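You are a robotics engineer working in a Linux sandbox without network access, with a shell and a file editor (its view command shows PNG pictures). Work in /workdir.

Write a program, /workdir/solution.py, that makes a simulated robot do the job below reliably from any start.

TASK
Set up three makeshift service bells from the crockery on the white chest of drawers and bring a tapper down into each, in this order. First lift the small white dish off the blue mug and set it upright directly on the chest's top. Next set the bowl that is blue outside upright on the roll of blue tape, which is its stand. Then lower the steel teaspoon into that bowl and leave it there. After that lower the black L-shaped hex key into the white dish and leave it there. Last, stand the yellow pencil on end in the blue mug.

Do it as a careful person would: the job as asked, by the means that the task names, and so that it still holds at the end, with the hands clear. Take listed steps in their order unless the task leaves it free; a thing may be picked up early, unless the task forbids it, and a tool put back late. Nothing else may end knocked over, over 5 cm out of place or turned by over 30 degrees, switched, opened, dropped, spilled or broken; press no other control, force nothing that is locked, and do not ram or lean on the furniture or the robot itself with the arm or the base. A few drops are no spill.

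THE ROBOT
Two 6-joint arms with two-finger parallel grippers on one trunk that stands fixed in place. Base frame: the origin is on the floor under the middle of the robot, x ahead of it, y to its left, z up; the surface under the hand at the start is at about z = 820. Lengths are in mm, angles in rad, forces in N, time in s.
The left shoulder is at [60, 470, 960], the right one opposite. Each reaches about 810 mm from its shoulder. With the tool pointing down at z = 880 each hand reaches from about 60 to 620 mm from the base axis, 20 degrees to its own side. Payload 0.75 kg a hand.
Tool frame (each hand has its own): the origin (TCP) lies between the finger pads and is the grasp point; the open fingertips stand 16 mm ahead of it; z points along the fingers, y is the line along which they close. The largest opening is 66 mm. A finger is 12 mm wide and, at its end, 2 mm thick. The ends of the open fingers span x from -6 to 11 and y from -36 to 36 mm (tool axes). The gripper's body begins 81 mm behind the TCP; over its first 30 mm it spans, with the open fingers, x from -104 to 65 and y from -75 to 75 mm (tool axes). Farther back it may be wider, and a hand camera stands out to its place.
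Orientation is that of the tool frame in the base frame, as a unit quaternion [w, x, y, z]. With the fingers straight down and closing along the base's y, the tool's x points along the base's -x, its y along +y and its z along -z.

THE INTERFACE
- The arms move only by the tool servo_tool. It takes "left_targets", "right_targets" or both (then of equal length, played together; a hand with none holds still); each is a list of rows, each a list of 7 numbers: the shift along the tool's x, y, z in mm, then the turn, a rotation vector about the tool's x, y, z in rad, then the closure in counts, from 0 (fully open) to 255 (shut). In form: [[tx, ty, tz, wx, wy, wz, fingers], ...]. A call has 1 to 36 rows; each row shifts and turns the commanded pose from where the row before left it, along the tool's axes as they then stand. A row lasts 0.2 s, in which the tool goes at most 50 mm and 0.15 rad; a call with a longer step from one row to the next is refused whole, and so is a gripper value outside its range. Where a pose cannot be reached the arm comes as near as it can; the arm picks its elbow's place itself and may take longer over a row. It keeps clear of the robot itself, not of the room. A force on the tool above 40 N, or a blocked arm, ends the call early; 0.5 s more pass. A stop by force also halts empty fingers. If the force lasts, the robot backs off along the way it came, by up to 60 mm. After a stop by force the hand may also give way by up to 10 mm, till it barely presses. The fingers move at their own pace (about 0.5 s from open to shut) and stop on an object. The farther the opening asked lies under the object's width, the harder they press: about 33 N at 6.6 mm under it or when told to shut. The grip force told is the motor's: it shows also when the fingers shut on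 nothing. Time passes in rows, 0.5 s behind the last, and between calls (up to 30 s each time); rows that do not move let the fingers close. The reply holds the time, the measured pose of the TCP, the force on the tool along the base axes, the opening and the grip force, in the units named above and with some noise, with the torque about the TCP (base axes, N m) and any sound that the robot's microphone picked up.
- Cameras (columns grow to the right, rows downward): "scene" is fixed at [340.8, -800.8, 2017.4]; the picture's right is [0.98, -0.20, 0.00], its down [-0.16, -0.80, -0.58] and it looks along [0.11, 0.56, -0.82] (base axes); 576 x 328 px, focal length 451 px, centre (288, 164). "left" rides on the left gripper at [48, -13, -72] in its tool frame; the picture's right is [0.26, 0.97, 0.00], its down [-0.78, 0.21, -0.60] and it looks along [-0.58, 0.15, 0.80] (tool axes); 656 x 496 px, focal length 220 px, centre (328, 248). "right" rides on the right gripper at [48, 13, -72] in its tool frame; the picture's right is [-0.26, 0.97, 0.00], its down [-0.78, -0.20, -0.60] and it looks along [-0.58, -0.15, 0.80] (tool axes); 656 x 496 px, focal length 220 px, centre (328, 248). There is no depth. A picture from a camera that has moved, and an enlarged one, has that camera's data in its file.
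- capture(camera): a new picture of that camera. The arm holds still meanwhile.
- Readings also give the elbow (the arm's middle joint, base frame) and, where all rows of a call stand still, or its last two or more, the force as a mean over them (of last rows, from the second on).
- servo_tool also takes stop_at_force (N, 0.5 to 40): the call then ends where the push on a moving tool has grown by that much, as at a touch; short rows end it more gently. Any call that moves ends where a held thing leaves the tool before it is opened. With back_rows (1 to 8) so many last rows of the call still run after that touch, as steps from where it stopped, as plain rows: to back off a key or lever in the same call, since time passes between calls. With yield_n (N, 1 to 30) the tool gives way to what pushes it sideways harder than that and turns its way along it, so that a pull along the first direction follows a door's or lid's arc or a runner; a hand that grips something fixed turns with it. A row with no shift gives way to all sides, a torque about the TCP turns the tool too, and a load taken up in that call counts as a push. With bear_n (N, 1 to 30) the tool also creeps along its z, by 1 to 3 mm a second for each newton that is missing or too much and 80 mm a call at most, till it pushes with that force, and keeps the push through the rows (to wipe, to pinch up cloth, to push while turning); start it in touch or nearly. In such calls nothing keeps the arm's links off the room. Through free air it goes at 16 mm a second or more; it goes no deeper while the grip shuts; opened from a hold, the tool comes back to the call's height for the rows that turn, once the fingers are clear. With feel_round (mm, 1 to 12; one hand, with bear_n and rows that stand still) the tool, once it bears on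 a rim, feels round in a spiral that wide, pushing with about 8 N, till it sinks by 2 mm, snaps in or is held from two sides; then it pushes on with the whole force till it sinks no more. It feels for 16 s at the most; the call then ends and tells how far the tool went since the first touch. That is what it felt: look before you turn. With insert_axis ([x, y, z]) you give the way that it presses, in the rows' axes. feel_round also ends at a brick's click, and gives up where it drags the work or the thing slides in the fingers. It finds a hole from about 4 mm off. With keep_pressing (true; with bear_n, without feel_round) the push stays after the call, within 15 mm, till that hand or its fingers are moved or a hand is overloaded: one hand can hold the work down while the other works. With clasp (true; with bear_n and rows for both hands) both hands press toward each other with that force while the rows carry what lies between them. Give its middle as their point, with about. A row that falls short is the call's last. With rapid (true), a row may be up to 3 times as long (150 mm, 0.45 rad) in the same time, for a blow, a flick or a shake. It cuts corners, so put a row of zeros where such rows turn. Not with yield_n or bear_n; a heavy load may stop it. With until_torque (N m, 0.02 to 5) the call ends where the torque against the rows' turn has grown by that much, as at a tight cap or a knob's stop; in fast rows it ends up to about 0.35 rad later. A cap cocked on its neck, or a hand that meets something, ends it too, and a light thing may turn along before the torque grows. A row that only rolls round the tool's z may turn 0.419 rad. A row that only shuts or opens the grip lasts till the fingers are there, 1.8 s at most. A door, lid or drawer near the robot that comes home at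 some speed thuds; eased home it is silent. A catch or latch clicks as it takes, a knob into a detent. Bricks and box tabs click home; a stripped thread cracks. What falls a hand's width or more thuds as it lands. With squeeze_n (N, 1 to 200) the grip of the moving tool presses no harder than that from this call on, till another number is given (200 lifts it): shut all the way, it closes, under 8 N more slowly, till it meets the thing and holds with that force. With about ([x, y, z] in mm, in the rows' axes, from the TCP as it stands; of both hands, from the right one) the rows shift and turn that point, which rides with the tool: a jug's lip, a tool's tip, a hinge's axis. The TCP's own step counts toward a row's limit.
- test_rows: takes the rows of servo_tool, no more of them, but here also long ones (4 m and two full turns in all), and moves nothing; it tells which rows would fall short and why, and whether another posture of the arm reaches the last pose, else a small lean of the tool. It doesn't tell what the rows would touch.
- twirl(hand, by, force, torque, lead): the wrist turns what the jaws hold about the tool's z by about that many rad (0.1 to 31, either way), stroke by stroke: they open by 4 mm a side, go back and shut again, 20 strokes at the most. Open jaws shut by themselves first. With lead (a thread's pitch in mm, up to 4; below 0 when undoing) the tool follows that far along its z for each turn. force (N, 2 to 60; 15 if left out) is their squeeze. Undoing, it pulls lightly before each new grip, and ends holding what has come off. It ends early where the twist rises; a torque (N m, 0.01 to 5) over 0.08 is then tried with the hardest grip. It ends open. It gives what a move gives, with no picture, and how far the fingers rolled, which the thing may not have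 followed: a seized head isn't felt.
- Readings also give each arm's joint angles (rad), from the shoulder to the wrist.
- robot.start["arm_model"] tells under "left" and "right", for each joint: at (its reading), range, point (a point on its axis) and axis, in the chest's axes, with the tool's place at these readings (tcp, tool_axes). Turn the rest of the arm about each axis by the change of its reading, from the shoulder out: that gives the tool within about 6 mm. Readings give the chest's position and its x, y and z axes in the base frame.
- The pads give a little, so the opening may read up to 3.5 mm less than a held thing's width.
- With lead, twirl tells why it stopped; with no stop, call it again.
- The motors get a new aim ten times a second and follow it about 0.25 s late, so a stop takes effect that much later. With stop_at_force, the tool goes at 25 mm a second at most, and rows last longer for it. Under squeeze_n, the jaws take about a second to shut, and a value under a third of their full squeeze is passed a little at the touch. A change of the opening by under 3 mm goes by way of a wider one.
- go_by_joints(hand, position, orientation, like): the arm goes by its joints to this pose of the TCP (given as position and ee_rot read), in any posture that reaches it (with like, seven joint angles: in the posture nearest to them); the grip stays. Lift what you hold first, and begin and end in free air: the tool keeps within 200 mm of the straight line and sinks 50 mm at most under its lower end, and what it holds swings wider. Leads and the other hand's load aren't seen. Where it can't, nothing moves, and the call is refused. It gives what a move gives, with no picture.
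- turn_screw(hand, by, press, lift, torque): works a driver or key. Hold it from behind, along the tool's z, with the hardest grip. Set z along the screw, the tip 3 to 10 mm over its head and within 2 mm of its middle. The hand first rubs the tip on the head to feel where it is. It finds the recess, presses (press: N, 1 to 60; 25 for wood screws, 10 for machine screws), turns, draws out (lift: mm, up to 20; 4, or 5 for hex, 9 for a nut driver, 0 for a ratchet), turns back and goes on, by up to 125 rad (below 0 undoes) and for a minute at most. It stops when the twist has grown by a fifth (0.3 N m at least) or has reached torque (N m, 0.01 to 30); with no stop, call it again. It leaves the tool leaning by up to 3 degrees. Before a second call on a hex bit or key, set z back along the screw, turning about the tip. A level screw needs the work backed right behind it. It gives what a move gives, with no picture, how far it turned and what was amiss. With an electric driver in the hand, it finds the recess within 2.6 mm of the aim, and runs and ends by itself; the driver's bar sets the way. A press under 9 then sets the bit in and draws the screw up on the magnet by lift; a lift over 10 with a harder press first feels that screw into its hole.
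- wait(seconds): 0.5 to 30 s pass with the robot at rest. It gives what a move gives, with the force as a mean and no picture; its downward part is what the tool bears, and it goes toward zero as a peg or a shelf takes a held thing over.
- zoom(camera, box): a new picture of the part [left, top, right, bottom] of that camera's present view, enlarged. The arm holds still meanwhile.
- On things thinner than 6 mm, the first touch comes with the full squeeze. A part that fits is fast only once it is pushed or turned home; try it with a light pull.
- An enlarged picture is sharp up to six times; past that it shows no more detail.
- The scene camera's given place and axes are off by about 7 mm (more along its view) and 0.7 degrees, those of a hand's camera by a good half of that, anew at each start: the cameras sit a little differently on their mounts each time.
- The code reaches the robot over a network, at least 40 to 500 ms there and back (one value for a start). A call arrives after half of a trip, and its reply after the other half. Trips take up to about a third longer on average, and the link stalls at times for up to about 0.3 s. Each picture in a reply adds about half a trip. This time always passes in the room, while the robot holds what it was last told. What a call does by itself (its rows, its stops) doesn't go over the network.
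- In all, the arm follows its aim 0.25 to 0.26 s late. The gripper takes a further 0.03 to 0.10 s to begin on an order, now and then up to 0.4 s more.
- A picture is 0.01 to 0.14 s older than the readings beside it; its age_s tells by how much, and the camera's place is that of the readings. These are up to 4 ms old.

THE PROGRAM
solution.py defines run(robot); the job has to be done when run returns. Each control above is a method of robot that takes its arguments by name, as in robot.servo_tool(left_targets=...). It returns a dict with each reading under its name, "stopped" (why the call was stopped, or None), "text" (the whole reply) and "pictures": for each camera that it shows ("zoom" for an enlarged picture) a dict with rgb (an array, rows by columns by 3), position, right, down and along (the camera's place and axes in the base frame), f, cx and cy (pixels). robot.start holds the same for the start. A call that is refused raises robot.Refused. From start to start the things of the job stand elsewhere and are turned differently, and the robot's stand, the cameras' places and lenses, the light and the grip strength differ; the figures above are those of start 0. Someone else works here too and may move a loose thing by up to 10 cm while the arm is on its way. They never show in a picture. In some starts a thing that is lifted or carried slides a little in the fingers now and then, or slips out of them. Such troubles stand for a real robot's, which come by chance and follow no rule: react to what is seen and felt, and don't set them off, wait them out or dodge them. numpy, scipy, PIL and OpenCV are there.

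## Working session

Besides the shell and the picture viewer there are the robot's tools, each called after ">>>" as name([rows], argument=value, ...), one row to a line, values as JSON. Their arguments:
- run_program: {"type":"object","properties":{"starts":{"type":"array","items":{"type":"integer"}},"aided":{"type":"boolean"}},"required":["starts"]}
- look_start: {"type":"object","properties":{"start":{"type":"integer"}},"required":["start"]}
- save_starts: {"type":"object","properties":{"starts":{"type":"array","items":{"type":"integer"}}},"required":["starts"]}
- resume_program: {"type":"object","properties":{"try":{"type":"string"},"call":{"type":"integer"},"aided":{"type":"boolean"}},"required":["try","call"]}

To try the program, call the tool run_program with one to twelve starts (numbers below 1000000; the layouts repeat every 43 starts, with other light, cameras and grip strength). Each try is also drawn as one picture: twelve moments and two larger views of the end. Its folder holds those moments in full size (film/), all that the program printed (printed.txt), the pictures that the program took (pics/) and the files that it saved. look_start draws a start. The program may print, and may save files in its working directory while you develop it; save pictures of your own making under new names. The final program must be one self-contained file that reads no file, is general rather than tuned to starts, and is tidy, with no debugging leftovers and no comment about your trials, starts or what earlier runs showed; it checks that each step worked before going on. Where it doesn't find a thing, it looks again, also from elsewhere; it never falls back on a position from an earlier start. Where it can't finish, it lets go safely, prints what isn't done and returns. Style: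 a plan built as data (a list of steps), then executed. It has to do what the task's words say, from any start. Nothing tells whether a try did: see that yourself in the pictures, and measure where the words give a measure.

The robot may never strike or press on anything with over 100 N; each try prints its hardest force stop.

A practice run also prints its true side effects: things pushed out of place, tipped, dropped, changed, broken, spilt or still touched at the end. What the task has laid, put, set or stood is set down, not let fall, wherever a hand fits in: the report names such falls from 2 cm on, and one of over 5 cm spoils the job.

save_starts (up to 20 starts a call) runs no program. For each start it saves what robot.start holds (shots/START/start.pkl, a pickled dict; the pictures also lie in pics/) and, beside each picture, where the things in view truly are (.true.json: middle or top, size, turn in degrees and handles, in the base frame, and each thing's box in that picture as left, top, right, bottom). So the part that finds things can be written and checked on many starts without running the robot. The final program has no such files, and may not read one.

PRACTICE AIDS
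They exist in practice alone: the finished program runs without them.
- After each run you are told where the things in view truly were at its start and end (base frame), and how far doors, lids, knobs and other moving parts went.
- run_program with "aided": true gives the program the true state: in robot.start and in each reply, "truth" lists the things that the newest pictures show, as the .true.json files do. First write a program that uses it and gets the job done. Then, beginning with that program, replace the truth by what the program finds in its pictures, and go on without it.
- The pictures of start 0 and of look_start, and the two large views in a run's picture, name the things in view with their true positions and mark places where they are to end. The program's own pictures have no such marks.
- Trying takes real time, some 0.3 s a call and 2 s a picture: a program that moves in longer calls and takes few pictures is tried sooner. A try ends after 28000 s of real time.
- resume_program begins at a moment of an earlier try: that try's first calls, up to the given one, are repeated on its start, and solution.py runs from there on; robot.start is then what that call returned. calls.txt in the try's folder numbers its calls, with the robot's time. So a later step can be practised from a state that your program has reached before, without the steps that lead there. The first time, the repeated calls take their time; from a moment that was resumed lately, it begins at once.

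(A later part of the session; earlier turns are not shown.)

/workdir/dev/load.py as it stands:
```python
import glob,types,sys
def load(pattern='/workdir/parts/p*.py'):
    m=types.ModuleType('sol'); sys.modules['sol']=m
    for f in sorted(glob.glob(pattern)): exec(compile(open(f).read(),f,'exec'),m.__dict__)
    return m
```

```bash
cd /workdir; cat parts/p6_plan.py parts/p7_steps.py
```

```text
# ---------------------------------------------------------------- planning

def lying(shape, pose):
    """The frame in which the shape's grasps are given; a slim thing's has z up, whichever face is up."""
    return pose if isinstance(shape, Round) else shift(pose[:3, 3]) @ turn("z", np.arctan2(pose[1, 0], pose[0, 0]))


SKEW=[0.3]
def grasps(shape):
    """Tool poses that grip the shape, and what speaks against each."""
    if isinstance(shape, Round):
        rows = [(heading, side, *grip) for heading, side, grip in product(range(0, 360, 15), (1, -1), shape.grips)]
        heading, side, radius, height, flare, tilt = np.array(rows).T
        skew = SKEW[0] * side * (shape.height - height) * np.tan(tilt * DEG) / shape.radius
        wall = turn("z", heading * DEG) @ shift(radius, 0, height) @ turn("z", skew) @ turn("y", flare * DEG)
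        poses = wall @ turn("z", side * np.pi / 2) @ turn("y", np.pi + tilt * DEG)
        return poses @ shift(-FINGERTIP), (tilt / 45) ** 2
    along, side, tilt = np.array(list(product(shape.holds, (0, np.pi), shape.tilts))).T
    poses = shift(along, 0, 5 * abs(np.sin(tilt * DEG))) @ turn("z", side) @ turn("y", np.pi + tilt * DEG)
    return poses @ shift(-FINGERTIP), (tilt / 45) ** 2


def crowding(gap):
    return np.where(gap > 3, ((30 - np.minimum(gap, 30)) / 20) ** 3, np.inf)


def hand_gap(table, arm, poses, opening, gripped=()):
    """The least gap that the arm leaves at each pose; the fingers may touch the top and what is gripped."""
    body = np.concatenate([place_balls(poses, arm.body), arm.links(poses)], -2)
    fingers = place_balls(poses, finger_balls(opening))
    return np.minimum(table.clearance(body, gripped[:1]) - 3, table.clearance(fingers, gripped, floor=not gripped) + 6)


def pick_costs(table, arm, shape, poses):
    costs = arm.strain(poses, shape.reach) + arm.strain(arm.raised(poses, 60)) / 4
    able = np.isfinite(costs)
    gaps = [hand_gap(table, arm, arm.raised(poses[able], h), shape.opening, (shape,)) for h in (0, 40)]
    costs[able] += crowding(np.min(gaps, 0))
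    return costs


def best_release(table, arm, shape, holds, hold_costs, goal, slack=0):
    """The cheapest pair of a hold (the shape's pose in the tool frame) and one of the goal's poses."""
    poses = goal.poses[:, None] @ inverse(holds)
    costs = hold_costs + goal.costs[:, None] + arm.strain(poses, shape.reach + slack)
    costs += arm.strain(arm.raised(poses, goal.approach)) / 4 + ramp(np.pi - lean(poses), 45 * DEG, 95 * DEG)
    costs[poses[..., 2, 3] < goal.lowest] = np.inf
    order, best = np.argsort(costs, axis=None), (np.inf, None, None)
    for batch in np.split(order, np.arange(100, len(order), 100)):
        batch = batch[costs.flat[batch] < best[0]]
        if not len(batch):
            break
        at = poses.reshape(-1, 4, 4)[batch]
        gaps = [hand_gap(table, arm, arm.raised(at, h), shape.opening, (shape,)) for h in (0, 40)]
        totals = costs.flat[batch] + crowding(np.min(gaps, 0))
        if totals.min() < best[0]:
            best = (totals.min(), *np.unravel_index(batch[totals.argmin()], costs.shape))
    return best


@dataclass
class Goal:
    poses: np.ndarray       # where the thing may be let go
    costs: np.ndarray
    approach: float = 30.0  # height from which it is lowered
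    lowest: float = TOP     # of the TCP


@dataclass
class Move:
    cost: float
    arm: Arm = None
    grasp: np.ndarray = None    # the tool's pose
    end: np.ndarray = None      # the thing's pose
    spot: np.ndarray = None     # the place on the top, if it is set down there


HEADINGS = turn("z", np.arange(24) * 15 * DEG)


def on_top(table, shape, spot):
    """The poses in which the shape lies free on the top at the spot."""
    poses = shift(spot) @ HEADINGS
    balls = place_balls(poses, shape.balls)
    room = table.clearance(balls, (shape,), floor=False)
    margin = table.margin(balls[..., :3]).min(1)
    return Goal(poses, crowding(room - 4) + crowding(margin + 5) / 2)


def pitched(rows):
    """Poses of a thing in the frame of its support, good at any heading, from rows of (pitch in degrees, x, y, z)."""
    pitch, x, y, z = np.array(list(rows), float).T
    return shift(x, y, z) @ turn("y", pitch * DEG)


def into(table, step):
    """The poses in which a step's thing rests on or in its support."""
    poses = shift(table.things[step.support][:3, 3]) @ HEADINGS[:, None] @ pitched(step.seats)
    return Goal(poses.reshape(-1, 4, 4), np.tile(list(step.seats.values()), len(HEADINGS)), step.approach,
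                table.things[step.support][2, 3] + step.lowest)


def picks(table, arm, shape):
    """The grasps that the arm can make, as tool poses, and their costs."""
    poses, costs = grasps(shape)
    poses = lying(shape, table.things[shape]) @ poses
    costs = costs + pick_costs(table, arm, shape, poses)
    for failed in table.failed:
        costs += 0.8 * (apart(poses, failed) < 30) * (abs(poses - failed)[:, :3, :3].max((1, 2)) < 0.35)
    return poses[np.isfinite(costs)], costs[np.isfinite(costs)]


def direct_move(table, arms, shape, goal, options=None):
    best = Move(np.inf)
    for arm in arms:
        poses, costs = options[arm] if options else picks(table, arm, shape)
        if len(poses) and costs.min() < best.cost:
            holds = inverse(poses) @ lying(shape, table.things[shape])
            cost, end, grasp = best_release(table, arm, shape, holds, costs, goal)
            if cost < best.cost:
                best = Move(cost, arm, poses[grasp], goal.poses[end])
    return best


def free_spots(table, shape, arms, needs):
    """Places on the top with room for the shape, roomy ones first and those in reach of the arms, as each is needed."""
    radius = shape.radius if isinstance(shape, Round) else 20
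    spots = level_grid(table.top[:3, 3], HALF_TOP, 10) + TOP * UP
    spots = spots[table.margin(spots) > radius + 3]
    columns = spots[:, None] + np.array([3, 20, 45, 65])[:, None] * UP
    room = np.min([other.distance(place(inverse(pose), columns)).min(1) - radius
                   for other, pose in table.things.items() if other is not shape], 0)
    costs = crowding(room - 4) + ramp(-room, -70, -30) / 2 + ramp(-table.margin(spots), -shape.radius - 25, -radius)
    for arm, need in zip(arms, needs):
        costs += 4 * need * np.maximum((apart(shift(spots), shift(arm.shoulder)) - 540) / 260, 0) ** 2
    while np.isfinite(costs.min()):
        spot = spots[costs.argmin()]
        costs[abs(spots - spot).max(1) < 35] = np.inf
        yield spot


def moves_to_top(table, arms, shape, sharing):
    """Moves that set the shape on the top. With `sharing` at 1, both arms should reach it there alike."""
    options = {arm: picks(table, arm, shape) for arm in arms}
    least = [options[arm][1].min(initial=np.inf) for arm in arms]
    if np.isfinite(min(least)):
        for spot in islice(free_spots(table, shape, arms, [1 if cost == min(least) else sharing for cost in least]), 30):
            move = direct_move(table, arms, shape, on_top(table, shape, spot), options)
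            if move.arm:
                move.spot = spot
                yield move


RELAY = 1.5     # the cost of setting a thing down in between


def next_move(table, arms, step):
    """The move that does the step, or the first of two where the thing has to change hands or be gripped anew."""
    goal = into(table, step)
    best = direct_move(table, arms, step.thing, goal)
    if best.cost > RELAY:
        for count, first in enumerate(moves_to_top(table, arms, step.thing, 1)):
            if first.cost + RELAY < best.cost:
                first.cost += RELAY + direct_move(table.changed(step.thing, first.end), arms, step.thing, goal).cost
                best = min(best, first, key=lambda move: move.cost)
            if best.cost < RELAY + count / 2:
                break
    return best


def with_later_steps(table, arms, move, step, later):
    """The cost of a move and of the later steps as they would follow it."""
    table, cost = table.changed(step.thing, move.end), move.cost
    for step in later:
        if step.thing in table.things and step.support in table.things:
            cost += min(next_move(table, arms, step).cost, 30)
            table = table.changed(step.thing, into(table, step).poses[0])
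    return cost


def choose_move(table, arms, step, later):
    if step.support is not CHEST:
        return next_move(table, arms, step)
    moves = islice(moves_to_top(table, arms, step.thing, 0.25), 10)
    return min(moves, key=lambda move: with_later_steps(table, arms, move, step, later), default=Move(np.inf))


def path_gap(table, arm, poses):
    """The least gap that the arm and its load leave on the way through the poses."""
    angles = arm.solve(np.array(poses))
    way = arm.chain(np.vstack([np.linspace(a, b, int(abs(b - a).max() / 0.04) + 2)
                               for a, b in zip(angles, angles[1:])]))[-1]
    if arm.load is None:
        return hand_gap(table, arm, way, arm.gap).min()
    shape, hold = arm.load
    return min(hand_gap(table, arm, way, arm.gap, (shape,)).min(),
               table.clearance(place_balls(way @ hold, shape.balls), (shape,)).min())


def aside(table, arm, eye, point):
    """A pose near the arm's own in which arm and load leave open the line of sight from the eye to the point."""
    shape, hold = arm.load
    poses = shift(np.vstack([around(radius, 25, 12) for radius in (90, 160)])) @ arm.pose
    balls = np.concatenate([place_balls(poses, arm.body), arm.links(poses), place_balls(poses @ hold, shape.balls)], -2)
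    gaps = (to_polyline(balls[..., :3], np.array([eye, point])) - balls[..., 3]).min(-1)
    costs = arm.strain(poses, shape.reach) + 3 * abs(arm.solve(poses) - arm.angles).max(-1) - np.minimum(gaps, 70) / 10
    costs += crowding(np.array([path_gap(table, arm, [pose, pose]) for pose in poses]))
    return poses[costs.argmin()] if np.isfinite(costs.min()) else arm.pose


def route(table, arm, end):
    """Poses that lead to the end over the things, and no higher than that takes."""
    start = arm.pose
    ends_gap = min(path_gap(table, arm, [pose, pose]) for pose in (start, end))
    routes = []
    for height in np.arange(min(start[2, 3], end[2, 3]), TOP + 400, 20):
        poses = [arm.raised(pose, height - pose[2, 3]) for pose in (start, end) if height > pose[2, 3]] + [end]
        routes.append((min(path_gap(table, arm, [start] + poses), 28, ends_gap - 3), -height, poses))
        if routes[-1][0] == min(28, ends_gap - 3):
            break
    return max(routes, key=lambda entry: entry[:2])[2]




# ---------------------------------------------------------------- the plan

@dataclass
class Step:
    words: str
    thing: object
    support: object
    seats: dict = None      # where the thing may be let go (see `pitched`), each with what speaks against it
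    approach: float = 30.0  # height above the seat from which it is lowered
    lowest: float = 0.0     # least height of the TCP over the support's foot


PLAN = [
    Step("set the white dish upright on the chest's top", DISH, CHEST),
    Step("set the blue bowl upright on the roll of tape", BOWL, TAPE, {(0, 0, 0, 17): 0}, approach=35),
    Step("lower the teaspoon into the bowl", SPOON, BOWL,
         {(22, -16, 0, 45): 0.3, (30, -24, 0, 42): 0, (38, -28, 0, 47): 0.1, (45, -28, 0, 54): 0.4}, approach=75),
    Step("lower the hex key into the dish", KEY, DISH,
         {(15, -15, -15, 16.5): 0, (20, -18, -15, 19.5): 0.1, (26, -18, -15, 24): 0.5}, approach=45),
    Step("stand the pencil on end in the mug", PENCIL, MUG,
         {(90, 0, 0, 92): 0, (81, -6, 0, 91): 0.05, (72, -13, 0, 88): 0.4,
          (270, 0, 0, 92): 0, (261, -6, 0, 91): 0.05, (252, -13, 0, 88): 0.4}, approach=115, lowest=112),
]
```

```bash
cd /workdir; cat parts/p8_survey.py parts/p9_job.py
```

```text
# ---------------------------------------------------------------- surveying

RESTS = {   # what else than the top a thing may rest on, and in which poses (see `pitched`)
    DISH: (MUG, [(0, 0, 0, 94), (-10, 12, 0, 94.5), (-20, 20, 0, 96)]),
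    BOWL: (TAPE, [(0, 0, 0, 17), (8, -5, 0, 20), (15, -9, 0, 22), (22, -13, 0, 25)]),
    SPOON: (BOWL, [(34, -30, 0, 42), (28, -22, 0, 42), (40, -34, 0, 48)]),
    KEY: (DISH, [(15, -17, -15, 16), (165, -17, 15, 21)]),
    PENCIL: (MUG, [(56, -21, 0, 76), (72, -17, 0, 88), (90, -4, 0, 93), (236, -15, 0, 80), (252, -10, 0, 90),
                   (270, 4, 0, 93)]),
}
ROUND_THINGS, SLIM_THINGS = (MUG, DISH, BOWL, TAPE, BOTTLE), (PENCIL, KEY, SPOON)
LYING = spread(7, 7, 0.5, 0.003, 0.003, 0.06)       # doubt about a thing that rests level
LEANING = spread(7, 7, 4, 0.1, 0.1, 0.1)            # and about one that may not
SURE, LIKELY = 0.7, 0.45                            # qualities of a sighting


class SceneCamera:
    """The fixed camera. Its pose is set right by the chest's top, which is level and of known size."""

    def __init__(self, robot):
        self.robot, self.top = robot, None

    def view(self):
        wide = self.robot.capture(camera="scene")["pictures"]["scene"]
        first = self.top is None
        if first:
            self.pose, self.top = camera_pose(wide), shift(550, 100, TOP)
            seen = search(View(wide, self.pose, self.top), CHEST, [shift(0, 0, TOP)],
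                          level_grid(self.top[:3, 3], (200, 450), 5), self.doubt(), count=6)
            if seen.quality < LIKELY / 2:
                self.top = None
                raise Setback("the chest does not show")
            self.top = seen.pose
        tiles = [self.robot.zoom(camera="scene", box=box)["pictures"]["zoom"]
                 for box in self.boxes(View(wide, self.pose, self.top))]
        view = View(joined(wide, tiles), self.pose, self.top)
        if first:
            self.level(view)
        return view

    def doubt(self):
        """What the camera's error makes of the top's pose."""
        about = lever(self.top[:3, 3] - self.pose[:3, 3])
        return about @ spread(6, 6, 8, 0.008, 0.008, 0.008) @ about.T + spread(20, 20, 0.1, 1e-4, 1e-4, 1e-4)

    def level(self, view):
        seen = best_fit(view, CHEST, self.top, self.doubt(), 12).pose
        pose = shift(view.eye) @ inverse(shift(-seen[:3, 3]) @ seen) @ shift(-view.eye) @ view.pose
        top = pose @ inverse(view.pose) @ seen
        way = UP + 0.5 * pose[2, 2] * pose[:3, 2]
        lift = shift(way * (TOP - top[2, 3]) / way[2])
        self.top, self.pose = lift @ top, lift @ pose
        view.pose = self.pose

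    def boxes(self, view):
        """Parts of the view that show the top and what stands on it at 1.25 mm a pixel."""
        spots = place(self.top, level_grid((-10, 0), HALF_TOP + (15, 0), 30))
        pixels = view.project(np.vstack([spots, spots[spots[:, 0] > self.top[0, 3] - 120] + 110 * UP]))
        whole = np.array(view.open.shape[::-1])
        u, v = pixels[sample(view.open, pixels) > 0].T
        width, height = size = whole * 1.25 * view.f / np.linalg.norm(self.top[:3, 3] - view.eye)
        boxes = []
        for top in np.linspace(v.min(), v.max() - height, int(np.ptp(v) / height + 0.95)):
            row = u[(v >= top) & (v <= top + height)]
            count = int(np.ptp(row) / width + 0.9)
            lefts = np.linspace(row.min(), row.max() - width, count)
            for left in lefts if count > 1 else [(row.min() + row.max() - width) / 2]:
                corner = np.clip((left, top), 0, whole - size)
                boxes.append([int(number) for number in (*corner, *corner + size)])
        return boxes


def doubt_about(pose):
    return LYING if min(lean(pose), np.pi - lean(pose)) < 3 * DEG else LEANING


def sightings_near(view, table, shape, pose, within, reach, count):
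    """Sightings of the shape within some millimetres of the pose."""
    mask = table.mask(view, shape, pose)
    turns = [0] if isinstance(shape, Round) else np.arange(-9, 10, 3) * DEG
    poses = likely_poses(view, shape, pose @ turn("z", turns), level_grid((0, 0), (within, within), 2), mask, count)
    return [fit(view, shape, near, doubt_about(pose), reach, mask) for near in [pose] + poses]


def seen_near(view, table, shape, pose, within=6):
    return best_of(sightings_near(view, table, shape, pose, within, 4, 1))


def seen_close(view, table, shape, pose):
    """The best sighting near the pose in a close view, where shadows make colours tell less than outlines."""
    sightings = [seen for reach in (4, 14) for seen in sightings_near(view, table, shape, pose, 12, reach, 2)]
    return best_of(replace(seen, colour=2.5 * seen.colour) for seen in sightings)


def seen_on_top(view, table, shape):
    """The best sighting of the shape anywhere that the mapped things leave open."""
    mask = table.bare(view, shape)
    if shape is SPOON:
        for other in set(table.things) & {KEY, PENCIL}:
            view.cover(place(table.things[other], other.hull), 2, mask)
    offsets = level_grid(table.top[:3, 3], HALF_TOP, 3 if isinstance(shape, Round) else 2.5)
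    seen = search(view, shape, shift(0, 0, TOP) @ shape.lies, offsets, LYING, mask)
    if shape in (DISH, BOWL) and seen.quality < SURE:
        tilts = shift(0, 0, TOP) @ HEADINGS[::2, None] @ pitched([(12, 0, 0, 7), (24, 0, 0, 14)])
        askew = search(view, shape, tilts.reshape(-1, 4, 4), level_grid(table.top[:3, 3], HALF_TOP, 6), LEANING, mask)
        seen = askew if askew.quality > max(seen.quality + 0.2, SURE) else seen
    seen.support *= min(1.0, seen.share / shape.least_share)
    return seen


def seen_stacked(view, table, shape):
    """The best sighting of the shape on or in the thing that it may rest on, or of the mug under the dish."""
    if shape is MUG:
        dish = search(view, DISH, [shift(0, 0, TOP + 94)], level_grid(table.top[:3, 3], HALF_TOP, 3), LYING)
        if dish.quality > LIKELY:
            mug = seen_near(view, table.changed(DISH, dish.pose), MUG, shift(0, 0, -94) @ dish.pose, 8)
            mug.share += dish.share * dish.quality
            return mug
    if shape not in RESTS or RESTS[shape][0] not in table.things:
        return Sighting(None)
    support, rests = RESTS[shape]
    bases = shift(table.things[support][:3, 3]) @ turn("z", np.arange(72) * 5 * DEG)[:, None] @ pitched(rests)
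    level = Sighting(None)
    if isinstance(shape, Round):
        level, bases = seen_near(view, table, shape, bases[0, 0], 8), bases[::3]
        if level.quality > SURE:
            return level
    mask = table.mask(view, shape, bases[0, 0])
    poses = likely_poses(view, shape, bases.reshape(-1, 4, 4), level_grid((0, 0), (9, 9), 3), mask, 4)
    return best_of([level] + [fit(view, shape, near, LEANING, 6, mask) for near in poses])


def seen_anywhere(view, table, shape, before):
    """Searches the likelier kind of place first; the other has to look clearly better to win."""
    searches = [seen_stacked, seen_on_top]
    if isinstance(shape, Slim) and (before.pose is None or before.pose[2, 3] < TOP + 10):
        searches.reverse()
    first = best_of([searches[0](view, table, shape), before])
    enough = LIKELY + 0.1 if searches[0] is seen_on_top else SURE
    second = searches[1](view, table, shape) if first.quality < enough else first
    return second if second.quality > max(first.quality + 0.15, LIKELY) else first


def seen_again(view, table, shape):
    """The shape in a close view: near its place on the map, unless it shows better somewhere around."""
    pose = table.things[shape]
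    seen = seen_close(view, table, shape, pose)
    if seen.quality < 0.85:
        other = seen_anywhere(view, table, shape, Sighting(None))
        if other.quality > LIKELY and apart(other.pose, pose) < 140:
            other = seen_close(view, table, shape, other.pose)
            return other if other.quality > seen.quality + 0.05 else seen
    return seen


def with_handle(view, table):
    """The mug's pose, turned so that its handle lies where blue shows, or else where it would be hidden."""
    pose = table.things[MUG]
    mask = table.mask(view, MUG, pose) * (1 - view.within(place(pose, MUG.hull)))
    handles = place(pose @ HEADINGS, along_polyline(MUG.handle[1:-1], 6))
    pixels = view.project(handles)
    seen = sample(mask, pixels)
    scores = ((sample(view.colour("blue"), pixels) * seen).sum(1) + 1.5) / (seen.sum(1) + 3)
    scores += (np.roll(scores, 1) + np.roll(scores, -1)) / 2 + np.linalg.norm(handles[:, 0] - view.eye, axis=1) / 2000
    return pose @ HEADINGS[scores.argmax()]


def update_map(view, table, shapes):
    """Moves the shapes on the map to where the view shows them, and returns those that it doesn't show."""
    seen = {shape: seen_near(view, table, shape, table.things[shape]) if shape in table.things else Sighting(None)
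            for shape in shapes}
    unsure = {shape: table.things.pop(shape, None) for shape in shapes
              if seen[shape].quality < (LIKELY if shape is BOTTLE else SURE)}
    for shape in shapes:
        if shape in unsure:
            seen[shape] = seen_anywhere(view, table, shape, seen[shape])
        pose = seen[shape].pose if seen[shape].quality >= LIKELY else unsure[shape]
        if pose is not None:
            table.things[shape] = pose
    for shape in shapes:
        if shape in (DISH, BOWL) and table.overlap(shape, RESTS[shape][0]):
            stacked = seen_stacked(view, table, shape)
            table.things[shape] = stacked.pose if stacked.quality > LIKELY else table.things[shape]
        elif shape is MUG and MUG in table.things:
            table.things[MUG] = with_handle(view, table)
    note("map", seen, unsure)
    return [shape for shape in shapes if seen[shape].quality < LIKELY]


# ---------------------------------------------------------------- doing it

HELD = spread(4, 1.5, 4, 0.06, 0.1, 0.06)   # doubt about a held thing, in the tool's axes
ATTEMPTS = 8                                # for each step


class Job:
    def __init__(self, robot):
        self.arms = [Arm(robot, hand) for hand in ("left", "right")]
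        self.camera = SceneCamera(robot)
        self.table = None
        self.unseen = []    # things that the last survey didn't find

    def go(self, arm, pose):
        arm.travel(route(self.table, arm, pose) if self.table else [pose])

    def park(self):
        for arm in self.arms:
            if apart(arm.pose, arm.home) > 60:
                self.go(arm, arm.home)

    # Looking

    def look(self, arm):
        """A view from the hand. It sets the arm's pose right, and that of crockery in the fingers."""
        view = arm.view(self.table.top)
        if arm.load and isinstance(arm.load[0], Round):
            shape, hold = arm.load
            about = lever(arm.held[:3, 3] - arm.pose[:3, 3]) @ np.kron(np.eye(2), arm.pose[:3, :3])
            seen = best_fit(view, shape, arm.held, about @ HELD @ about.T, 24)
            note("load", shape.name, "%.2f %.2f" % (seen.support, seen.share), difference(inverse(arm.pose) @ seen.pose, hold) * [1, 1, 1, 57, 57, 57], "gap", arm.gap)
            if seen.support > 0.6:
                arm.load = shape, inverse(arm.pose) @ seen.pose
        if arm.load:
            view.cover(place(arm.held, arm.load[0].hull), 12)
        arm.locate(view, self.table.landmarks(view))
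        return view

    def wake(self, arm):
        """Opens the hand. Its first look is taken from high above the things, as its pose is still in doubt."""
        arm.open(WIDEST)
        if not arm.calibrated:
            self.go(arm, shift(365, 140 * arm.side, 1135) @ turn("z", -0.8 * arm.side) @ turn("y", np.pi - 0.25))
            self.look(arm)

    def lookouts(self, places):
        """Views from the hands: of these places first, then of the whole top."""
        for target in places + list(place(self.table.top, [(-30, y, 0) for y in (320, 110, -110, -320)])):
            arm = min(self.arms, key=lambda arm: np.linalg.norm(target - arm.shoulder))
            x, y, _ = target - arm.shoulder
            height = 40 if BOTTLE in self.table.things else 150
            pose = shift(arm.shoulder) @ turn("z", np.arctan2(y, x)) @ shift(min(np.hypot(x, y) - 150, 450), 0, height)
            pose = pose @ turn("y", np.pi - 0.2)
            if hand_gap(self.table, arm, pose[None], WIDEST)[0] < 20:
                pose = arm.raised(pose, 70)
            self.wake(arm)
            self.go(arm, pose)
            note("LOOKOUT", target)
            yield self.look(arm)
            self.park()

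    def survey(self):
        """Maps the things with the scene camera, and looks from the hands for those that it doesn't show."""
        self.park()
        scene = self.camera.view()
        self.table = self.table or Table(self.camera.top)
        self.unseen = []
        for shapes in (ROUND_THINGS, SLIM_THINGS):
            missing = [shape for shape in update_map(scene, self.table, shapes)
                       if shape is not BOTTLE or BOTTLE not in self.table.things]
            places = [self.table.things[shape][:3, 3] for shape in missing if shape in self.table.things]
            for view in self.lookouts(places) if missing else ():
                missing = update_map(view, self.table, missing)
                if not missing:
                    break
            self.unseen += missing
        self.park()
        note("TRUTH", self.table)

    def find_support(self, arm, support):
        """Maps the support anew, by the hand's view or else the scene camera's. Tells whether either shows it."""
        pose = self.table.things[support]
        seen = seen_near(self.look(arm), self.table, support, pose, 12)
        note("find", support.name, seen, pose)
        if seen.quality < SURE or seen.share < 0.4:
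            view = self.camera.view()
            view.cover(place(arm.held, arm.load[0].hull), 6)
            seen = seen_near(view, self.table, support, pose)
            note("find", support.name, seen, pose)
            if LIKELY < seen.quality <= SURE:
                return True
            if seen.quality <= LIKELY:
                seen = seen_on_top(view, self.table, support)
        if seen.quality > SURE:
            self.table.things[support] = seen.pose if support is not MUG else shift(seen.pose[:3, 3] - pose[:3, 3]) @ pose
        return seen.quality > SURE

    # Handling

    def pick(self, arm, shape, grasp):
        things, crockery = self.table.things, isinstance(shape, Round)
        grip = inverse(lying(shape, things[shape])) @ grasp
        self.wake(arm)
        self.go(arm, arm.raised(grasp, 75))
        for height, opening in ((42, WIDEST), (25 if crockery else 14, shape.opening)):
            expected, seen = things[shape], seen_again(self.look(arm), self.table, shape)
            note("find", shape.name, seen, things[shape])
            if seen.quality > LIKELY:
                things[shape] = seen.pose
            if seen.quality <= LIKELY or np.linalg.norm(difference(seen.pose, expected) * [1, 1, 1, 60, 60, 60]) > 25:
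                raise Setback(f"the {shape.name} is not where it was")
            grasp = lying(shape, seen.pose) @ grip
            arm.open(opening)
            arm.settle(arm.raised(grasp, height), 3.0, 3)
        if not arm.descend(grasp, 0 if crockery else 9):
            raise Setback(f"the fingers have met something over the {shape.name}")
        if not crockery:
            arm.touch_down(grasp, 14)
        arm.shut()
        note("shut", arm.gap, difference(arm.pose, grasp) * [1, 1, 1, 57, 57, 57])
        if not shape.thickness[0] < arm.gap < shape.thickness[1]:
            raise Setback(f"the fingers have no sound grip on the {shape.name}")
        arm.load = shape, inverse(grasp) @ things.pop(shape)
        arm.travel([arm.raised(grasp, 50)])
        arm.settle(arm.raised(grasp, 45), 12.0, 2)
        self.look(arm)
        if arm.gap < shape.thickness[0]:
            raise Setback(f"the {shape.name} has slid in the fingers")

    def hover(self, arm, goal):
        """Brings the load over the best of the goal's poses, and returns that one."""
        shape, hold = arm.load
        turning = Rotation.from_matrix(goal.poses[:, :3, :3] @ arm.held[:3, :3].T).magnitude()
        goal = replace(goal, costs=goal.costs + 0.2 * turning)
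        cost, end, _ = best_release(self.table, arm, shape, hold[None], 0, goal, slack=8)
        if not np.isfinite(cost):
            raise Setback(f"the {shape.name} can't be set down as it is held")
        self.go(arm, arm.raised(goal.poses[end] @ inverse(hold), goal.approach + 15))
        return goal.poses[end]

    def lower(self, arm, end, approach):
        """Lowers the load till it is borne, lets go and takes the hand away."""
        shape = arm.load[0]
        for _ in range(2):
            arm.settle(arm.raised(end @ inverse(arm.load[1]), approach), 3.0, 4)
            self.look(arm)
        release = end @ inverse(arm.load[1])
        if not arm.descend(release, 13):
            arm.travel([arm.raised(release, approach)])
            raise Setback(f"the {shape.name} has met something on its way down")
        arm.touch_down(release, 3 if shape in (KEY, SPOON) else 20)
        note("release", difference(arm.pose, release) * [1, 1, 1, 57, 57, 57])
        self.table.things[shape], arm.load = end, None
        arm.open(shape.opening)
        if shape is PENCIL:
            arm.travel([arm.pose @ shift(0, 0, -45)])

    def put_on_top(self, arm, spot):
        goal = on_top(self.table, arm.load[0], spot)
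        self.lower(arm, self.hover(arm, goal), goal.approach)

    def put_into(self, arm, step):
        """Puts the load on or into its support; if the arm hides that, it first steps aside for a look."""
        things, support, stepped_aside = self.table.things, step.support, False
        for _ in range(4):
            expected = things[support]
            end = self.hover(arm, into(self.table, step))
            if not self.find_support(arm, support) and not stepped_aside:
                self.go(arm, aside(self.table, arm, self.camera.pose[:3, 3], expected[:3, 3] + support.height * UP / 2))
                stepped_aside = True
                note("ASIDE")
                if not self.find_support(arm, support):
                    raise Setback(f"the {support.name} is not where it was")
            elif apart(things[support], expected) < 15 and lean(end @ inverse(arm.held)) < 8 * DEG:
                return self.lower(arm, shift(things[support][:3, 3] - expected[:3, 3]) @ end, step.approach)
        raise Setback(f"the {step.thing.name} doesn't come into line with the {support.name}")

    def let_go(self, arm, origin):
        """Sets down what the hand still holds, best where it came from, and takes the hand clear."""
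        if arm.load:
            for spot in [origin, *islice(free_spots(self.table, arm.load[0], [arm], [1]), 8)]:
                with suppress(Setback):
                    if arm.load:
                        self.put_on_top(arm, spot)
        if arm.load:
            arm.touch_down(arm.pose, arm.held[2, 3] - TOP + 20)
            arm.load = None
        if arm.gap < 25:
            arm.open(30)
        arm.travel([arm.raised(arm.pose, 60)])

    def attempt(self, step):
        """One move toward the step's end. Tells whether there was any to make."""
        if not {step.thing, step.support} - {CHEST} <= set(self.table.things):
            return False
        move = choose_move(self.table, self.arms, step, PLAN[PLAN.index(step) + 1:])
        if move.arm is None:
            return False
        note("MOVE", step.thing.name, move.arm.hand, "%.1f" % move.cost, move.spot, "tilt %.0f" % (180 - lean(move.grasp) / DEG))
        origin = self.table.things[step.thing]
        try:
            self.pick(move.arm, step.thing, move.grasp)
            if move.spot is None:
                self.put_into(move.arm, step)
            else:
                self.put_on_top(move.arm, move.spot)
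        except Setback as setback:
            note("SETBACK", setback)
            print(f"Setback: {setback}.")
            self.table.failed.append(move.grasp)
        finally:
            self.table.things.setdefault(step.thing, origin)
            self.let_go(move.arm, np.r_[origin[:2, 3], TOP])
        return True

    def left_to_do(self):
        return [step for step in PLAN if not (self.table and self.table.rests_on(step.thing, step.support))]

    def run(self):
        """Surveys and makes one move at a time, always for the first step that the survey doesn't show done."""
        spent = Counter()
        while True:
            try:
                self.survey()
                steps = self.left_to_do()
                if not steps or spent[steps[0].words] >= ATTEMPTS:
                    return steps
                spent[steps[0].words] += 1 if self.attempt(steps[0]) else ATTEMPTS / 2
            except (Setback, self.camera.robot.Refused) as setback:
                note("SETBACK", setback)
                print(f"Setback: {setback}.")
                spent[None] += 1
                if spent[None] >= ATTEMPTS:
                    return self.left_to_do()


def run(robot):
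    job = Job(robot)
    steps = job.run()
    for step in PLAN:
        if step in steps:
            print(f"Not done: {step.words}.")
        elif step.thing in job.unseen:
            print(f"Done, but no view confirms it: {step.words}.")
    if not steps:
        print("The three bells are set up, each with its tapper.")
```

```bash
cd /workdir; cat dev/harness.py dev/sm.py dev/ed.py /tmp/ja3.py; ls runs | tail -15; ls runs/018_start26
```

```text
"""Development wrapper: logs calls and notes; truth (if aided) goes to the notes only."""
import pickle, time, traceback, os, numpy as np
from load import load
np.set_printoptions(precision=1,suppress=True,linewidth=200)
N={'dish':'small dish','bowl':'cereal bowl','tape':'masking tape','spoon':'teaspoon','hex key':'hex key','pencil':'pencil','mug':'mug','bottle':'water bottle'}
class Proxy:
    def __init__(s,robot):
        s.r=robot; s.start=robot.start; s.Refused=robot.Refused; s.n=0; s.truth={}; s.f=open('calls.pkl','wb'); s.store('start',{},robot.start)
    def store(s,name,kw,r):
        for t in r.get('truth',[]): s.truth[t['name']]=t
        r=dict(r); r.pop('truth',None) if False else 0; r['pictures']={c:{k:v for k,v in p.items() if k!='rgb'} for c,p in r.get('pictures',{}).items()}
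        pickle.dump((s.n,name,kw,r),s.f); s.f.flush()
    def __getattr__(s,name):
        def call(**kw):
            r=getattr(s.r,name)(**kw); s.n+=1; s.store(name,kw,r); return r
        return call
def tpose(S,T,s):
    t=T[N[s.name]]; P=S.shift(*t['centre'][:2],t['foot_top_z'][0])@S.turn('z',t['yaw']*S.DEG)
    return P@S.shift(-18.5,0,0) if s is S.MUG else P@S.shift(0,-15.5,0) if s is S.KEY else P
def brief(T,names=None):
    return ' | '.join('%s %s y%.0f t%.0f'%(n[-4:],np.array(t['centre']).astype(int),t['yaw'],t['tilt']) for n,t in T.items() if 'tilt' in t and n not in('lid','water bottle') and (names is None or n in names))
def noter(S,p,log):
    cur=[None]
    def note(*a):
        if a[0]=='MOVE': cur[0]=N[a[1]]
        if a[0]=='map': a=['map']+['%s%s %.2f'%(s.name[:4],'?'*(s in a[2]),x.quality) for s,x in a[1].items()]
        if a[0]=='find':
            x=a[2]; a=['find',a[1],'%.2f/%.2f/%.2f'%(x.support,x.share,x.colour),S.difference(x.pose,a[3])*[1,1,1,57,57,57]]
        if a[0]=='TRUTH':
            print('%4d'%p.n,'MAP',' | '.join('%s %s t%.0f'%(s.name[:4],P[:3,3].astype(int),S.lean(P)/S.DEG) for s,P in a[1].things.items()),file=log); a=['TRUTH',brief(p.truth)]
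        t=p.truth.get(cur[0]); extra=' @ %s z%s y%.0f t%.0f'%(np.array(t['centre'][:2]).astype(int),np.array(t['foot_top_z']).astype(int),t['yaw'],t['tilt']) if t and a[0] in('shut','load','release','SETBACK','find') else ''
        print('%4d'%p.n,*a,extra,file=log,flush=True)
    return note
def main(robot,patch=None):
    S=load(); p=Proxy(robot); t0=time.process_time(); S.note=note=noter(S,p,open('notes.txt','w'))
    if patch: patch(S,p,note)
    try: S.run(p)
    except Exception: traceback.print_exc(); note(traceback.format_exc())
    note('END cpu %.0f'%(time.process_time()-t0))
"""Short summary of runs."""
import sys,glob,re,os
for d in sorted(glob.glob('/workdir/runs/%s_start*'%sys.argv[1]),key=lambda d:int(d.split('start')[1])):
    L=open(d+'/notes.txt').read().splitlines(); out=[]
    for l in L:
        w=l.split()
        if len(w)<2: continue
        if w[1]=='MOVE': m=re.search(r'MOVE (.*) (left|right) (\S+) (.*) tilt (\S+)',l); out.append('%s:%s%s%s/%s'%(w[0],m[1][:3],m[2][0].upper(),'>'*(m[4]!='None'),m[5]))
        elif w[1]=='SETBACK': out.append('[%s %s]'%(w[0],l.split('SETBACK ')[1].split(' @')[0].strip()))
        elif w[1]=='STOP': out.append('S%s'%w[-1][:3])
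        elif w[1]=='LOOKOUT': out.append('L')
        elif w[1]=='END': out.append('n%s cpu%s'%(w[0],w[-1]))
        elif 'Traceback' in l: out.append('CRASH')
    p=open(d+'/printed.txt').read()
    print(d.split('start')[1],'OK' if 'three bells' in p else 'NOT',' '.join(out))
def sub(p,a,b):
    p='/workdir/parts/'+p.removesuffix('.py')+'.py'; s=open(p).read(); assert s.count(a)==1,(p,s.count(a),a); open(p,'w').write(s.replace(a,b))
def cut(p,a,b,new):
    p='/workdir/parts/'+p.removesuffix('.py')+'.py'; s=open(p).read(); i=s.index(a); j=s.index(b,i) if b else len(s); open(p,'w').write(s[:i]+new+s[j:])
import sys; sys.path.insert(0,'/tmp')
from ld import *
np.set_printoptions(precision=2,suppress=True,linewidth=220,floatmode='fixed')
for a in sys.argv[2:]:
  lo,hi=map(int,a.split('-'))
  for x in rows(sys.argv[1]):
    if lo<=x['n']<=hi: print(x['n'],x['rows'],'z%.1f D%.0f'%(x['z'],x['D']),'dq',((x['q']-x['q0'])*57.3)[[0,1,2,4]],'lead',((x['aim']-x['q'])*57.3)[[0,1,2,4]],'F%.0f'%np.linalg.norm(x['F']),'STOP'*x['stop'])
016_start2
017_start16
017_start2
018_start1
018_start13
018_start16
018_start17
018_start18
018_start19
018_start20
018_start22
018_start25
018_start26
018_start8
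018_start9
calls.pkl
calls.txt
film
film.png
notes.txt
pics
printed.txt
solution.py
```

```bash
cd /workdir; cat parts/p3_vision.py
```

```text
# ---------------------------------------------------------------- seeing

def ramp(value, low, high):
    return np.clip((value - low) / (high - low), 0, 1)


def sample(image, pixels, outside=0.0):
    """The image at an array of pixel positions."""
    flat = pixels.reshape(-1, 2).astype(np.float32)
    padded = np.zeros((len(flat) // 1024 + 1, 1024, 2), np.float32)
    padded.reshape(-1, 2)[:len(flat)] = flat
    values = cv2.remap(image, padded, None, cv2.INTER_LINEAR, borderValue=outside)
    return values.reshape(-1)[:len(flat)].reshape(pixels.shape[:-1])


def camera_pose(picture):
    pose = shift(picture["position"])
    axes = np.column_stack([picture["right"], picture["down"], picture["along"]])
    pose[:3, :3] = Rotation.from_matrix(axes).as_matrix()
    return pose


class View:
    """A picture with its camera. `open` is 0 where the picture tells nothing, as behind the fingers."""

    def __init__(self, picture, pose, top):
        self.rgb = picture["rgb"]
        self.pose, self.f = pose, picture["f"]
        self.centre = np.array([picture["cx"], picture["cy"]]) - 0.5
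        self.open = np.zeros(self.rgb.shape[:2], np.float32)
        self.open[2:-2, 2:-2] = 1
        image = cv2.GaussianBlur(self.rgb.astype(np.float32), (0, 0), 0.8)
        image /= self.white(top)
        self.red = image[..., 0] - image[..., 1] - abs(image[..., 1] - image[..., 2]) / 2
        self.channels = (image @ np.float32([0.4, 0.45, 0.15]), image[..., 2] - image[..., 0])
        self.colours = {}

    @property
    def eye(self):
        return self.pose[:3, 3]

    def project(self, points):
        local = (points - self.eye) @ self.pose[:3, :3]
        pixels = self.centre + self.f * local[..., :2] / np.maximum(local[..., 2:], 1.0)
        return np.where(local[..., 2:] > 5, np.clip(pixels, -20000, 20000), -20000)

    def white(self, top):
        """The colour of the chest's top in this light."""
        grid = np.array(list(product(np.linspace(-1, 1, 30), np.linspace(-1, 1, 60), [0])))
        pixels = self.project(place(top, grid * [*HALF_TOP, 0]))
        column, row = pixels[sample(self.open, pixels) > 0.5].astype(int).T
        colours = (self.rgb[row, column] if len(row) > 50 else self.rgb[::8, ::8]).reshape(-1, 3).astype(np.float32)
        brightness = colours.sum(1)
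        return np.maximum(np.median(colours[brightness >= 0.75 * np.percentile(brightness, 85)], 0), 20)

    def colour(self, name):
        """How well each pixel fits the name, from 0 to 1."""
        if name not in self.colours:
            light, blue = self.channels
            if name.startswith("not "):
                fit = 1 - self.colour(name[4:])
            elif name == "blue":
                fit = ramp(blue / (light + 0.15), 0.2, 0.4)
            elif name == "yellow":
                fit = ramp(-blue / (light + 0.15), 0.3, 0.5)
            elif name == "pink":
                fit = ramp(self.red / (light + 0.15), 0.04, 0.14)
            elif name == "black":
                fit = ramp(-light, -0.62, -0.42) * ramp(-abs(blue), -0.16, -0.1)
            elif name == "pale":
                fit = ramp(light, 0.45, 0.6) * ramp(-abs(blue), -0.28, -0.18)
            else:
                size = min(int(46 * self.f / max(self.eye[2] - TOP, 60)) | 1, 151)
                ground = cv2.medianBlur(np.clip(light * 150, 1, 255).astype(np.uint8), size) / np.float32(150)
                contrast = cv2.GaussianBlur(abs(light / ground - 1), (0, 0), 1)
                fit = ramp(contrast, 0.04, 0.13) * ramp(-abs(blue), -0.2, -0.12) * ramp(light, 0.15, 0.3)
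            self.colours[name] = fit.astype(np.float32)
        return self.colours[name]

    def cover(self, points, margin=0, mask=None):
        """Blanks the convex outline of the points in the mask, or else in `open`."""
        mask = self.open if mask is None else mask
        ahead = points[(points - self.eye) @ self.pose[:3, 2] > 6]
        if len(ahead) > 2:
            hull = cv2.convexHull(np.rint(self.project(ahead)).astype(np.int32))
            cv2.fillConvexPoly(mask, hull, 0)
            if margin:
                cv2.polylines(mask, [hull], True, 0, 2 * margin)

    def within(self, points):
        """A mask that is open inside the convex outline of the points alone."""
        outside = np.ones_like(self.open)
        self.cover(points, 0, outside)
        return 1 - outside

    def edges(self, shape, pose, mask):
        """The open part of a shape's outline: its rows in the base frame, its pixels and their normals."""
        rows = shape.outline(place(inverse(pose), self.eye)[0])
        rows[:, :3], rows[:, 3:6] = place(pose, rows[:, :3]), rows[:, 3:6] @ pose[:3, :3].T
        pixels = self.project(rows[:, :3])
        seen = sample(mask, pixels) > 0.9
        return rows[seen], pixels[seen], unit(rows[seen, 3:6] @ self.pose[:3, :2]), seen.sum() / max(len(seen), 1)

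    def steps(self, rows, pixels, normals, reach, mask):
        """For each point of an outline, the strength of its kind of edge at each pixel across it."""
        across = pixels[:, None] + np.arange(-reach - 1, reach + 2)[:, None] * normals[:, None]
        aside = normals[:, None, ::-1] * [1, -1]
        light, blue = (sum(sample(channel, across + k * aside) for k in (-1, 0, 1)) / 3 for channel in self.channels)
        profile = np.where(rows[:, 6:7] == LIGHT, light, blue)
        step = (profile[:, 2:] - profile[:, :-2]) / 2
        step = np.where(rows[:, 7:8] == 0, abs(step), step * rows[:, 7:8])
        clear = sample(mask, across) > 0.9
        return np.maximum(step, 0) * (clear[:, 2:] & clear[:, :-2])

    def colour_score(self, shape, pose, offsets, mask):
        """How well the probes fit at the pose, shifted by each offset: that of the worst kind of probe."""
        scores = []
        for name, points in shape.probes(place(inverse(pose), self.eye)[0]):
            pixels = self.project(place(pose, points) + offsets[:, None])
            seen = sample(mask, pixels)
            scores.append(((sample(self.colour(name), pixels) * seen).sum(1) + 0.6) / (seen.sum(1) + 1))
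        return np.min(scores, 0)


@dataclass
class Sighting:
    pose: np.ndarray
    support: float = 0.0        # share of the open outline that lies on edges
    share: float = 0.0          # share of the outline that is open
    colour: float = 0.0
    doubt: np.ndarray = None    # covariance of the pose

    @property
    def quality(self):
        return self.support * min(1.0, self.colour / 0.75) * min(1.0, self.share / 0.25)


def fit(view, shape, pose, doubt, reach, mask=None, seed=0):
    """Moves the shape, as far as the covariance `doubt` lets it, till its outline lies on the picture's edges.

    Within a wide reach (in pixels) poses are drawn at random; a narrow one is settled by least squares.
    """
    mask = view.open if mask is None else mask
    random, prior, expected = np.random.default_rng(seed), np.linalg.inv(doubt), pose
    for reach in [r for r in (reach, reach * 2 // 3, reach // 3) if r > 4] + [4, 3, 2, 2]:
        rows, pixels, normals, share = view.edges(shape, pose, mask)
        if len(rows) < 8:
            return Sighting(expected, doubt=doubt)
        steps = view.steps(rows, pixels, normals, reach, mask)
        local = (rows[:, :3] - view.eye) @ view.pose[:3, :3]
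        pull = np.column_stack([normals, -(normals * local[:, :2]).sum(1) / local[:, 2]])
        pull = view.f / local[:, 2:] * pull @ view.pose[:3, :3].T
        jacobian = np.column_stack([pull, np.cross(rows[:, :3] - pose[:3, 3], pull)])
        off, each, change = difference(pose, expected), np.arange(len(rows)), np.zeros(6)
        if reach > 4:
            scatter = np.linalg.inv(jacobian.T @ jacobian / len(rows) / (reach / 2.5) ** 2 + prior)
            scatter = np.linalg.cholesky(scatter + 1e-12 * np.eye(6))
            strength = np.pad(steps / (steps + 0.03), ((0, 0), (1, 1)))
            for scale in (1, 0.6, 0.35, 0.2, 0.1):
                blurred = cv2.GaussianBlur(strength, (0, 1), max(0.6, reach * scale / 8))
                draws = np.vstack([change, change + scale * random.standard_normal((1500, 6)) @ scatter.T])
                at = np.clip(np.rint(draws @ jacobian.T).astype(int) + reach + 1, 0, 2 * reach + 2)
                strain = ((draws + off) @ prior * (draws + off)).sum(1)
                change = draws[np.argmax(blurred[each, at].sum(1) - 0.15 * strain)]
        else:
            peak = np.clip(steps.argmax(1), 1, 2 * reach - 1)
            before, here, after = (steps[each, peak + k] for k in (-1, 0, 1))
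            found = (here > 0.007) & (here >= before) & (here >= after)
            miss = peak - reach + np.clip((before - after) / np.minimum(2 * (before - 2 * here + after), -1e-6), -1, 1)
            for _ in range(5):
                left = miss - jacobian @ change
                weights = found / (1 + (left / 0.8) ** 2)
                firmness = jacobian.T @ (jacobian * weights[:, None]) + prior
                change = np.linalg.solve(firmness, jacobian.T @ (weights * miss) - prior @ off)
        pose = nudged(pose, change)
    support = (found * ramp(-abs(left), -2.0, -1.0) * ramp(here, 0.004, 0.012)).mean()
    colour = view.colour_score(shape, pose, np.zeros((1, 3)), mask)[0] if shape.probes(view.eye) else 1.0
    return Sighting(pose, support, share, colour, np.linalg.inv(firmness))


def best_of(sightings):
    return max(sightings, key=lambda sighting: sighting.quality, default=Sighting(None))


def best_fit(view, shape, pose, doubt, reach, mask=None):
    return best_of(fit(view, shape, pose, doubt, reach, mask, seed) for seed in range(3))


def likely_poses(view, shape, bases, offsets, mask, count):
    """The best few of all base poses, each shifted by every offset, by their probes and outlines."""
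    middle, found = offsets.mean(0), []
    offsets = offsets - middle
    for base in bases:
        base = shift(middle) @ base
        colour = view.colour_score(shape, base, offsets, mask)
        hopeful, colour = offsets[colour > 0.45], colour[colour > 0.45]
        rows = shape.outline(place(inverse(base), view.eye)[0])[::2]
        points, normals = place(base, rows[:, :3]), rows[:, 3:6] @ base[:3, :3].T
        for start in range(0, len(hopeful), 4000):
            at = points + hopeful[start:start + 4000, None]
            span = np.maximum(np.linalg.norm(at - view.eye, axis=-1, keepdims=True) * 1.3 / view.f, 1.5)
            outer, inner = view.project(at + span * normals), view.project(at - span * normals)
            step = np.zeros(at.shape[:2])
            for number, channel in enumerate(view.channels):
                k = rows[:, 6] == number
                step[:, k] = sample(channel, outer[:, k]) - sample(channel, inner[:, k])
            step = np.maximum(np.where(rows[:, 7] == 0, abs(step), step * rows[:, 7]), 0)
            seen = sample(mask, outer) * sample(mask, inner)
            edge = (step / (step + 0.05) * seen).sum(1) / np.maximum(seen.sum(1), 0.55 * len(rows))
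            score = edge * colour[start:start + 4000]
            found += [(score[i], shift(hopeful[start + i]) @ base) for i in np.argsort(-score)[:40]]
    best = []
    for _, pose in sorted(found, key=lambda entry: -entry[0]):
        if all(apart(pose, other) > 8 or np.abs(pose - other)[:3, :3].max() > 0.25 for other in best):
            best.append(pose)
            if len(best) == count:
                break
    return best


def level_grid(middle, half, step):
    x, y = np.meshgrid(*(np.arange(-h, h + step / 2, step) for h in half))
    return np.column_stack([x.ravel(), y.ravel(), np.zeros(x.size)]) + [middle[0], middle[1], 0]


def search(view, shape, bases, offsets, doubt, mask=None, count=4):
    """The best sighting of the shape at any of the base poses, shifted by any of the offsets."""
    mask = view.open if mask is None else mask
    if isinstance(shape, Slim):
        name, points = shape.probes(view.eye)[0]
        spots = offsets + [0, 0, bases[0][2, 3] + points[:, 2].mean()]
        pixels = view.project(spots)
        offsets = offsets[sample(cv2.dilate(view.colour(name) * mask, np.ones((3, 3))), pixels) > 0.5]
        bases = [base @ shift(-points.mean(0) * [1, 1, 0]) for base in bases]
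    poses = likely_poses(view, shape, bases, offsets, mask, count) if len(offsets) else []
    return best_of(fit(view, shape, pose, doubt, 6, mask) for pose in poses)


def joined(wide, tiles):
    """One large picture from a camera's whole view and enlarged parts of it."""
    f = max(tile["f"] for tile in tiles)
    centre = np.array([wide["cx"], wide["cy"]]) * f / wide["f"]
    size = (2 * centre).astype(int)
    canvas = np.zeros((size[1], size[0], 3), np.uint8)
    for picture in [wide] + tiles:
        scale = f / picture["f"]
        origin = centre - 0.5 - scale * (np.array([picture["cx"], picture["cy"]]) - 0.5)
        warp = np.column_stack([scale * np.eye(2), origin])
        part = cv2.warpAffine(picture["rgb"], warp, size, flags=cv2.INTER_CUBIC, borderMode=cv2.BORDER_REPLICATE)
        inside = cv2.warpAffine(np.ones(picture["rgb"].shape[:2], np.uint8), warp, size, flags=cv2.INTER_NEAREST) > 0
        if picture is not wide:
            gain = canvas[inside].mean(0) / part[inside].mean(0)
            part = np.clip(part * gain.astype(np.float32), 0, 255).astype(np.uint8)
        canvas[inside | (picture is wide)] = part[inside | (picture is wide)]
    return {"rgb": canvas, "f": f, "cx": centre[0], "cy": centre[1]}
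```

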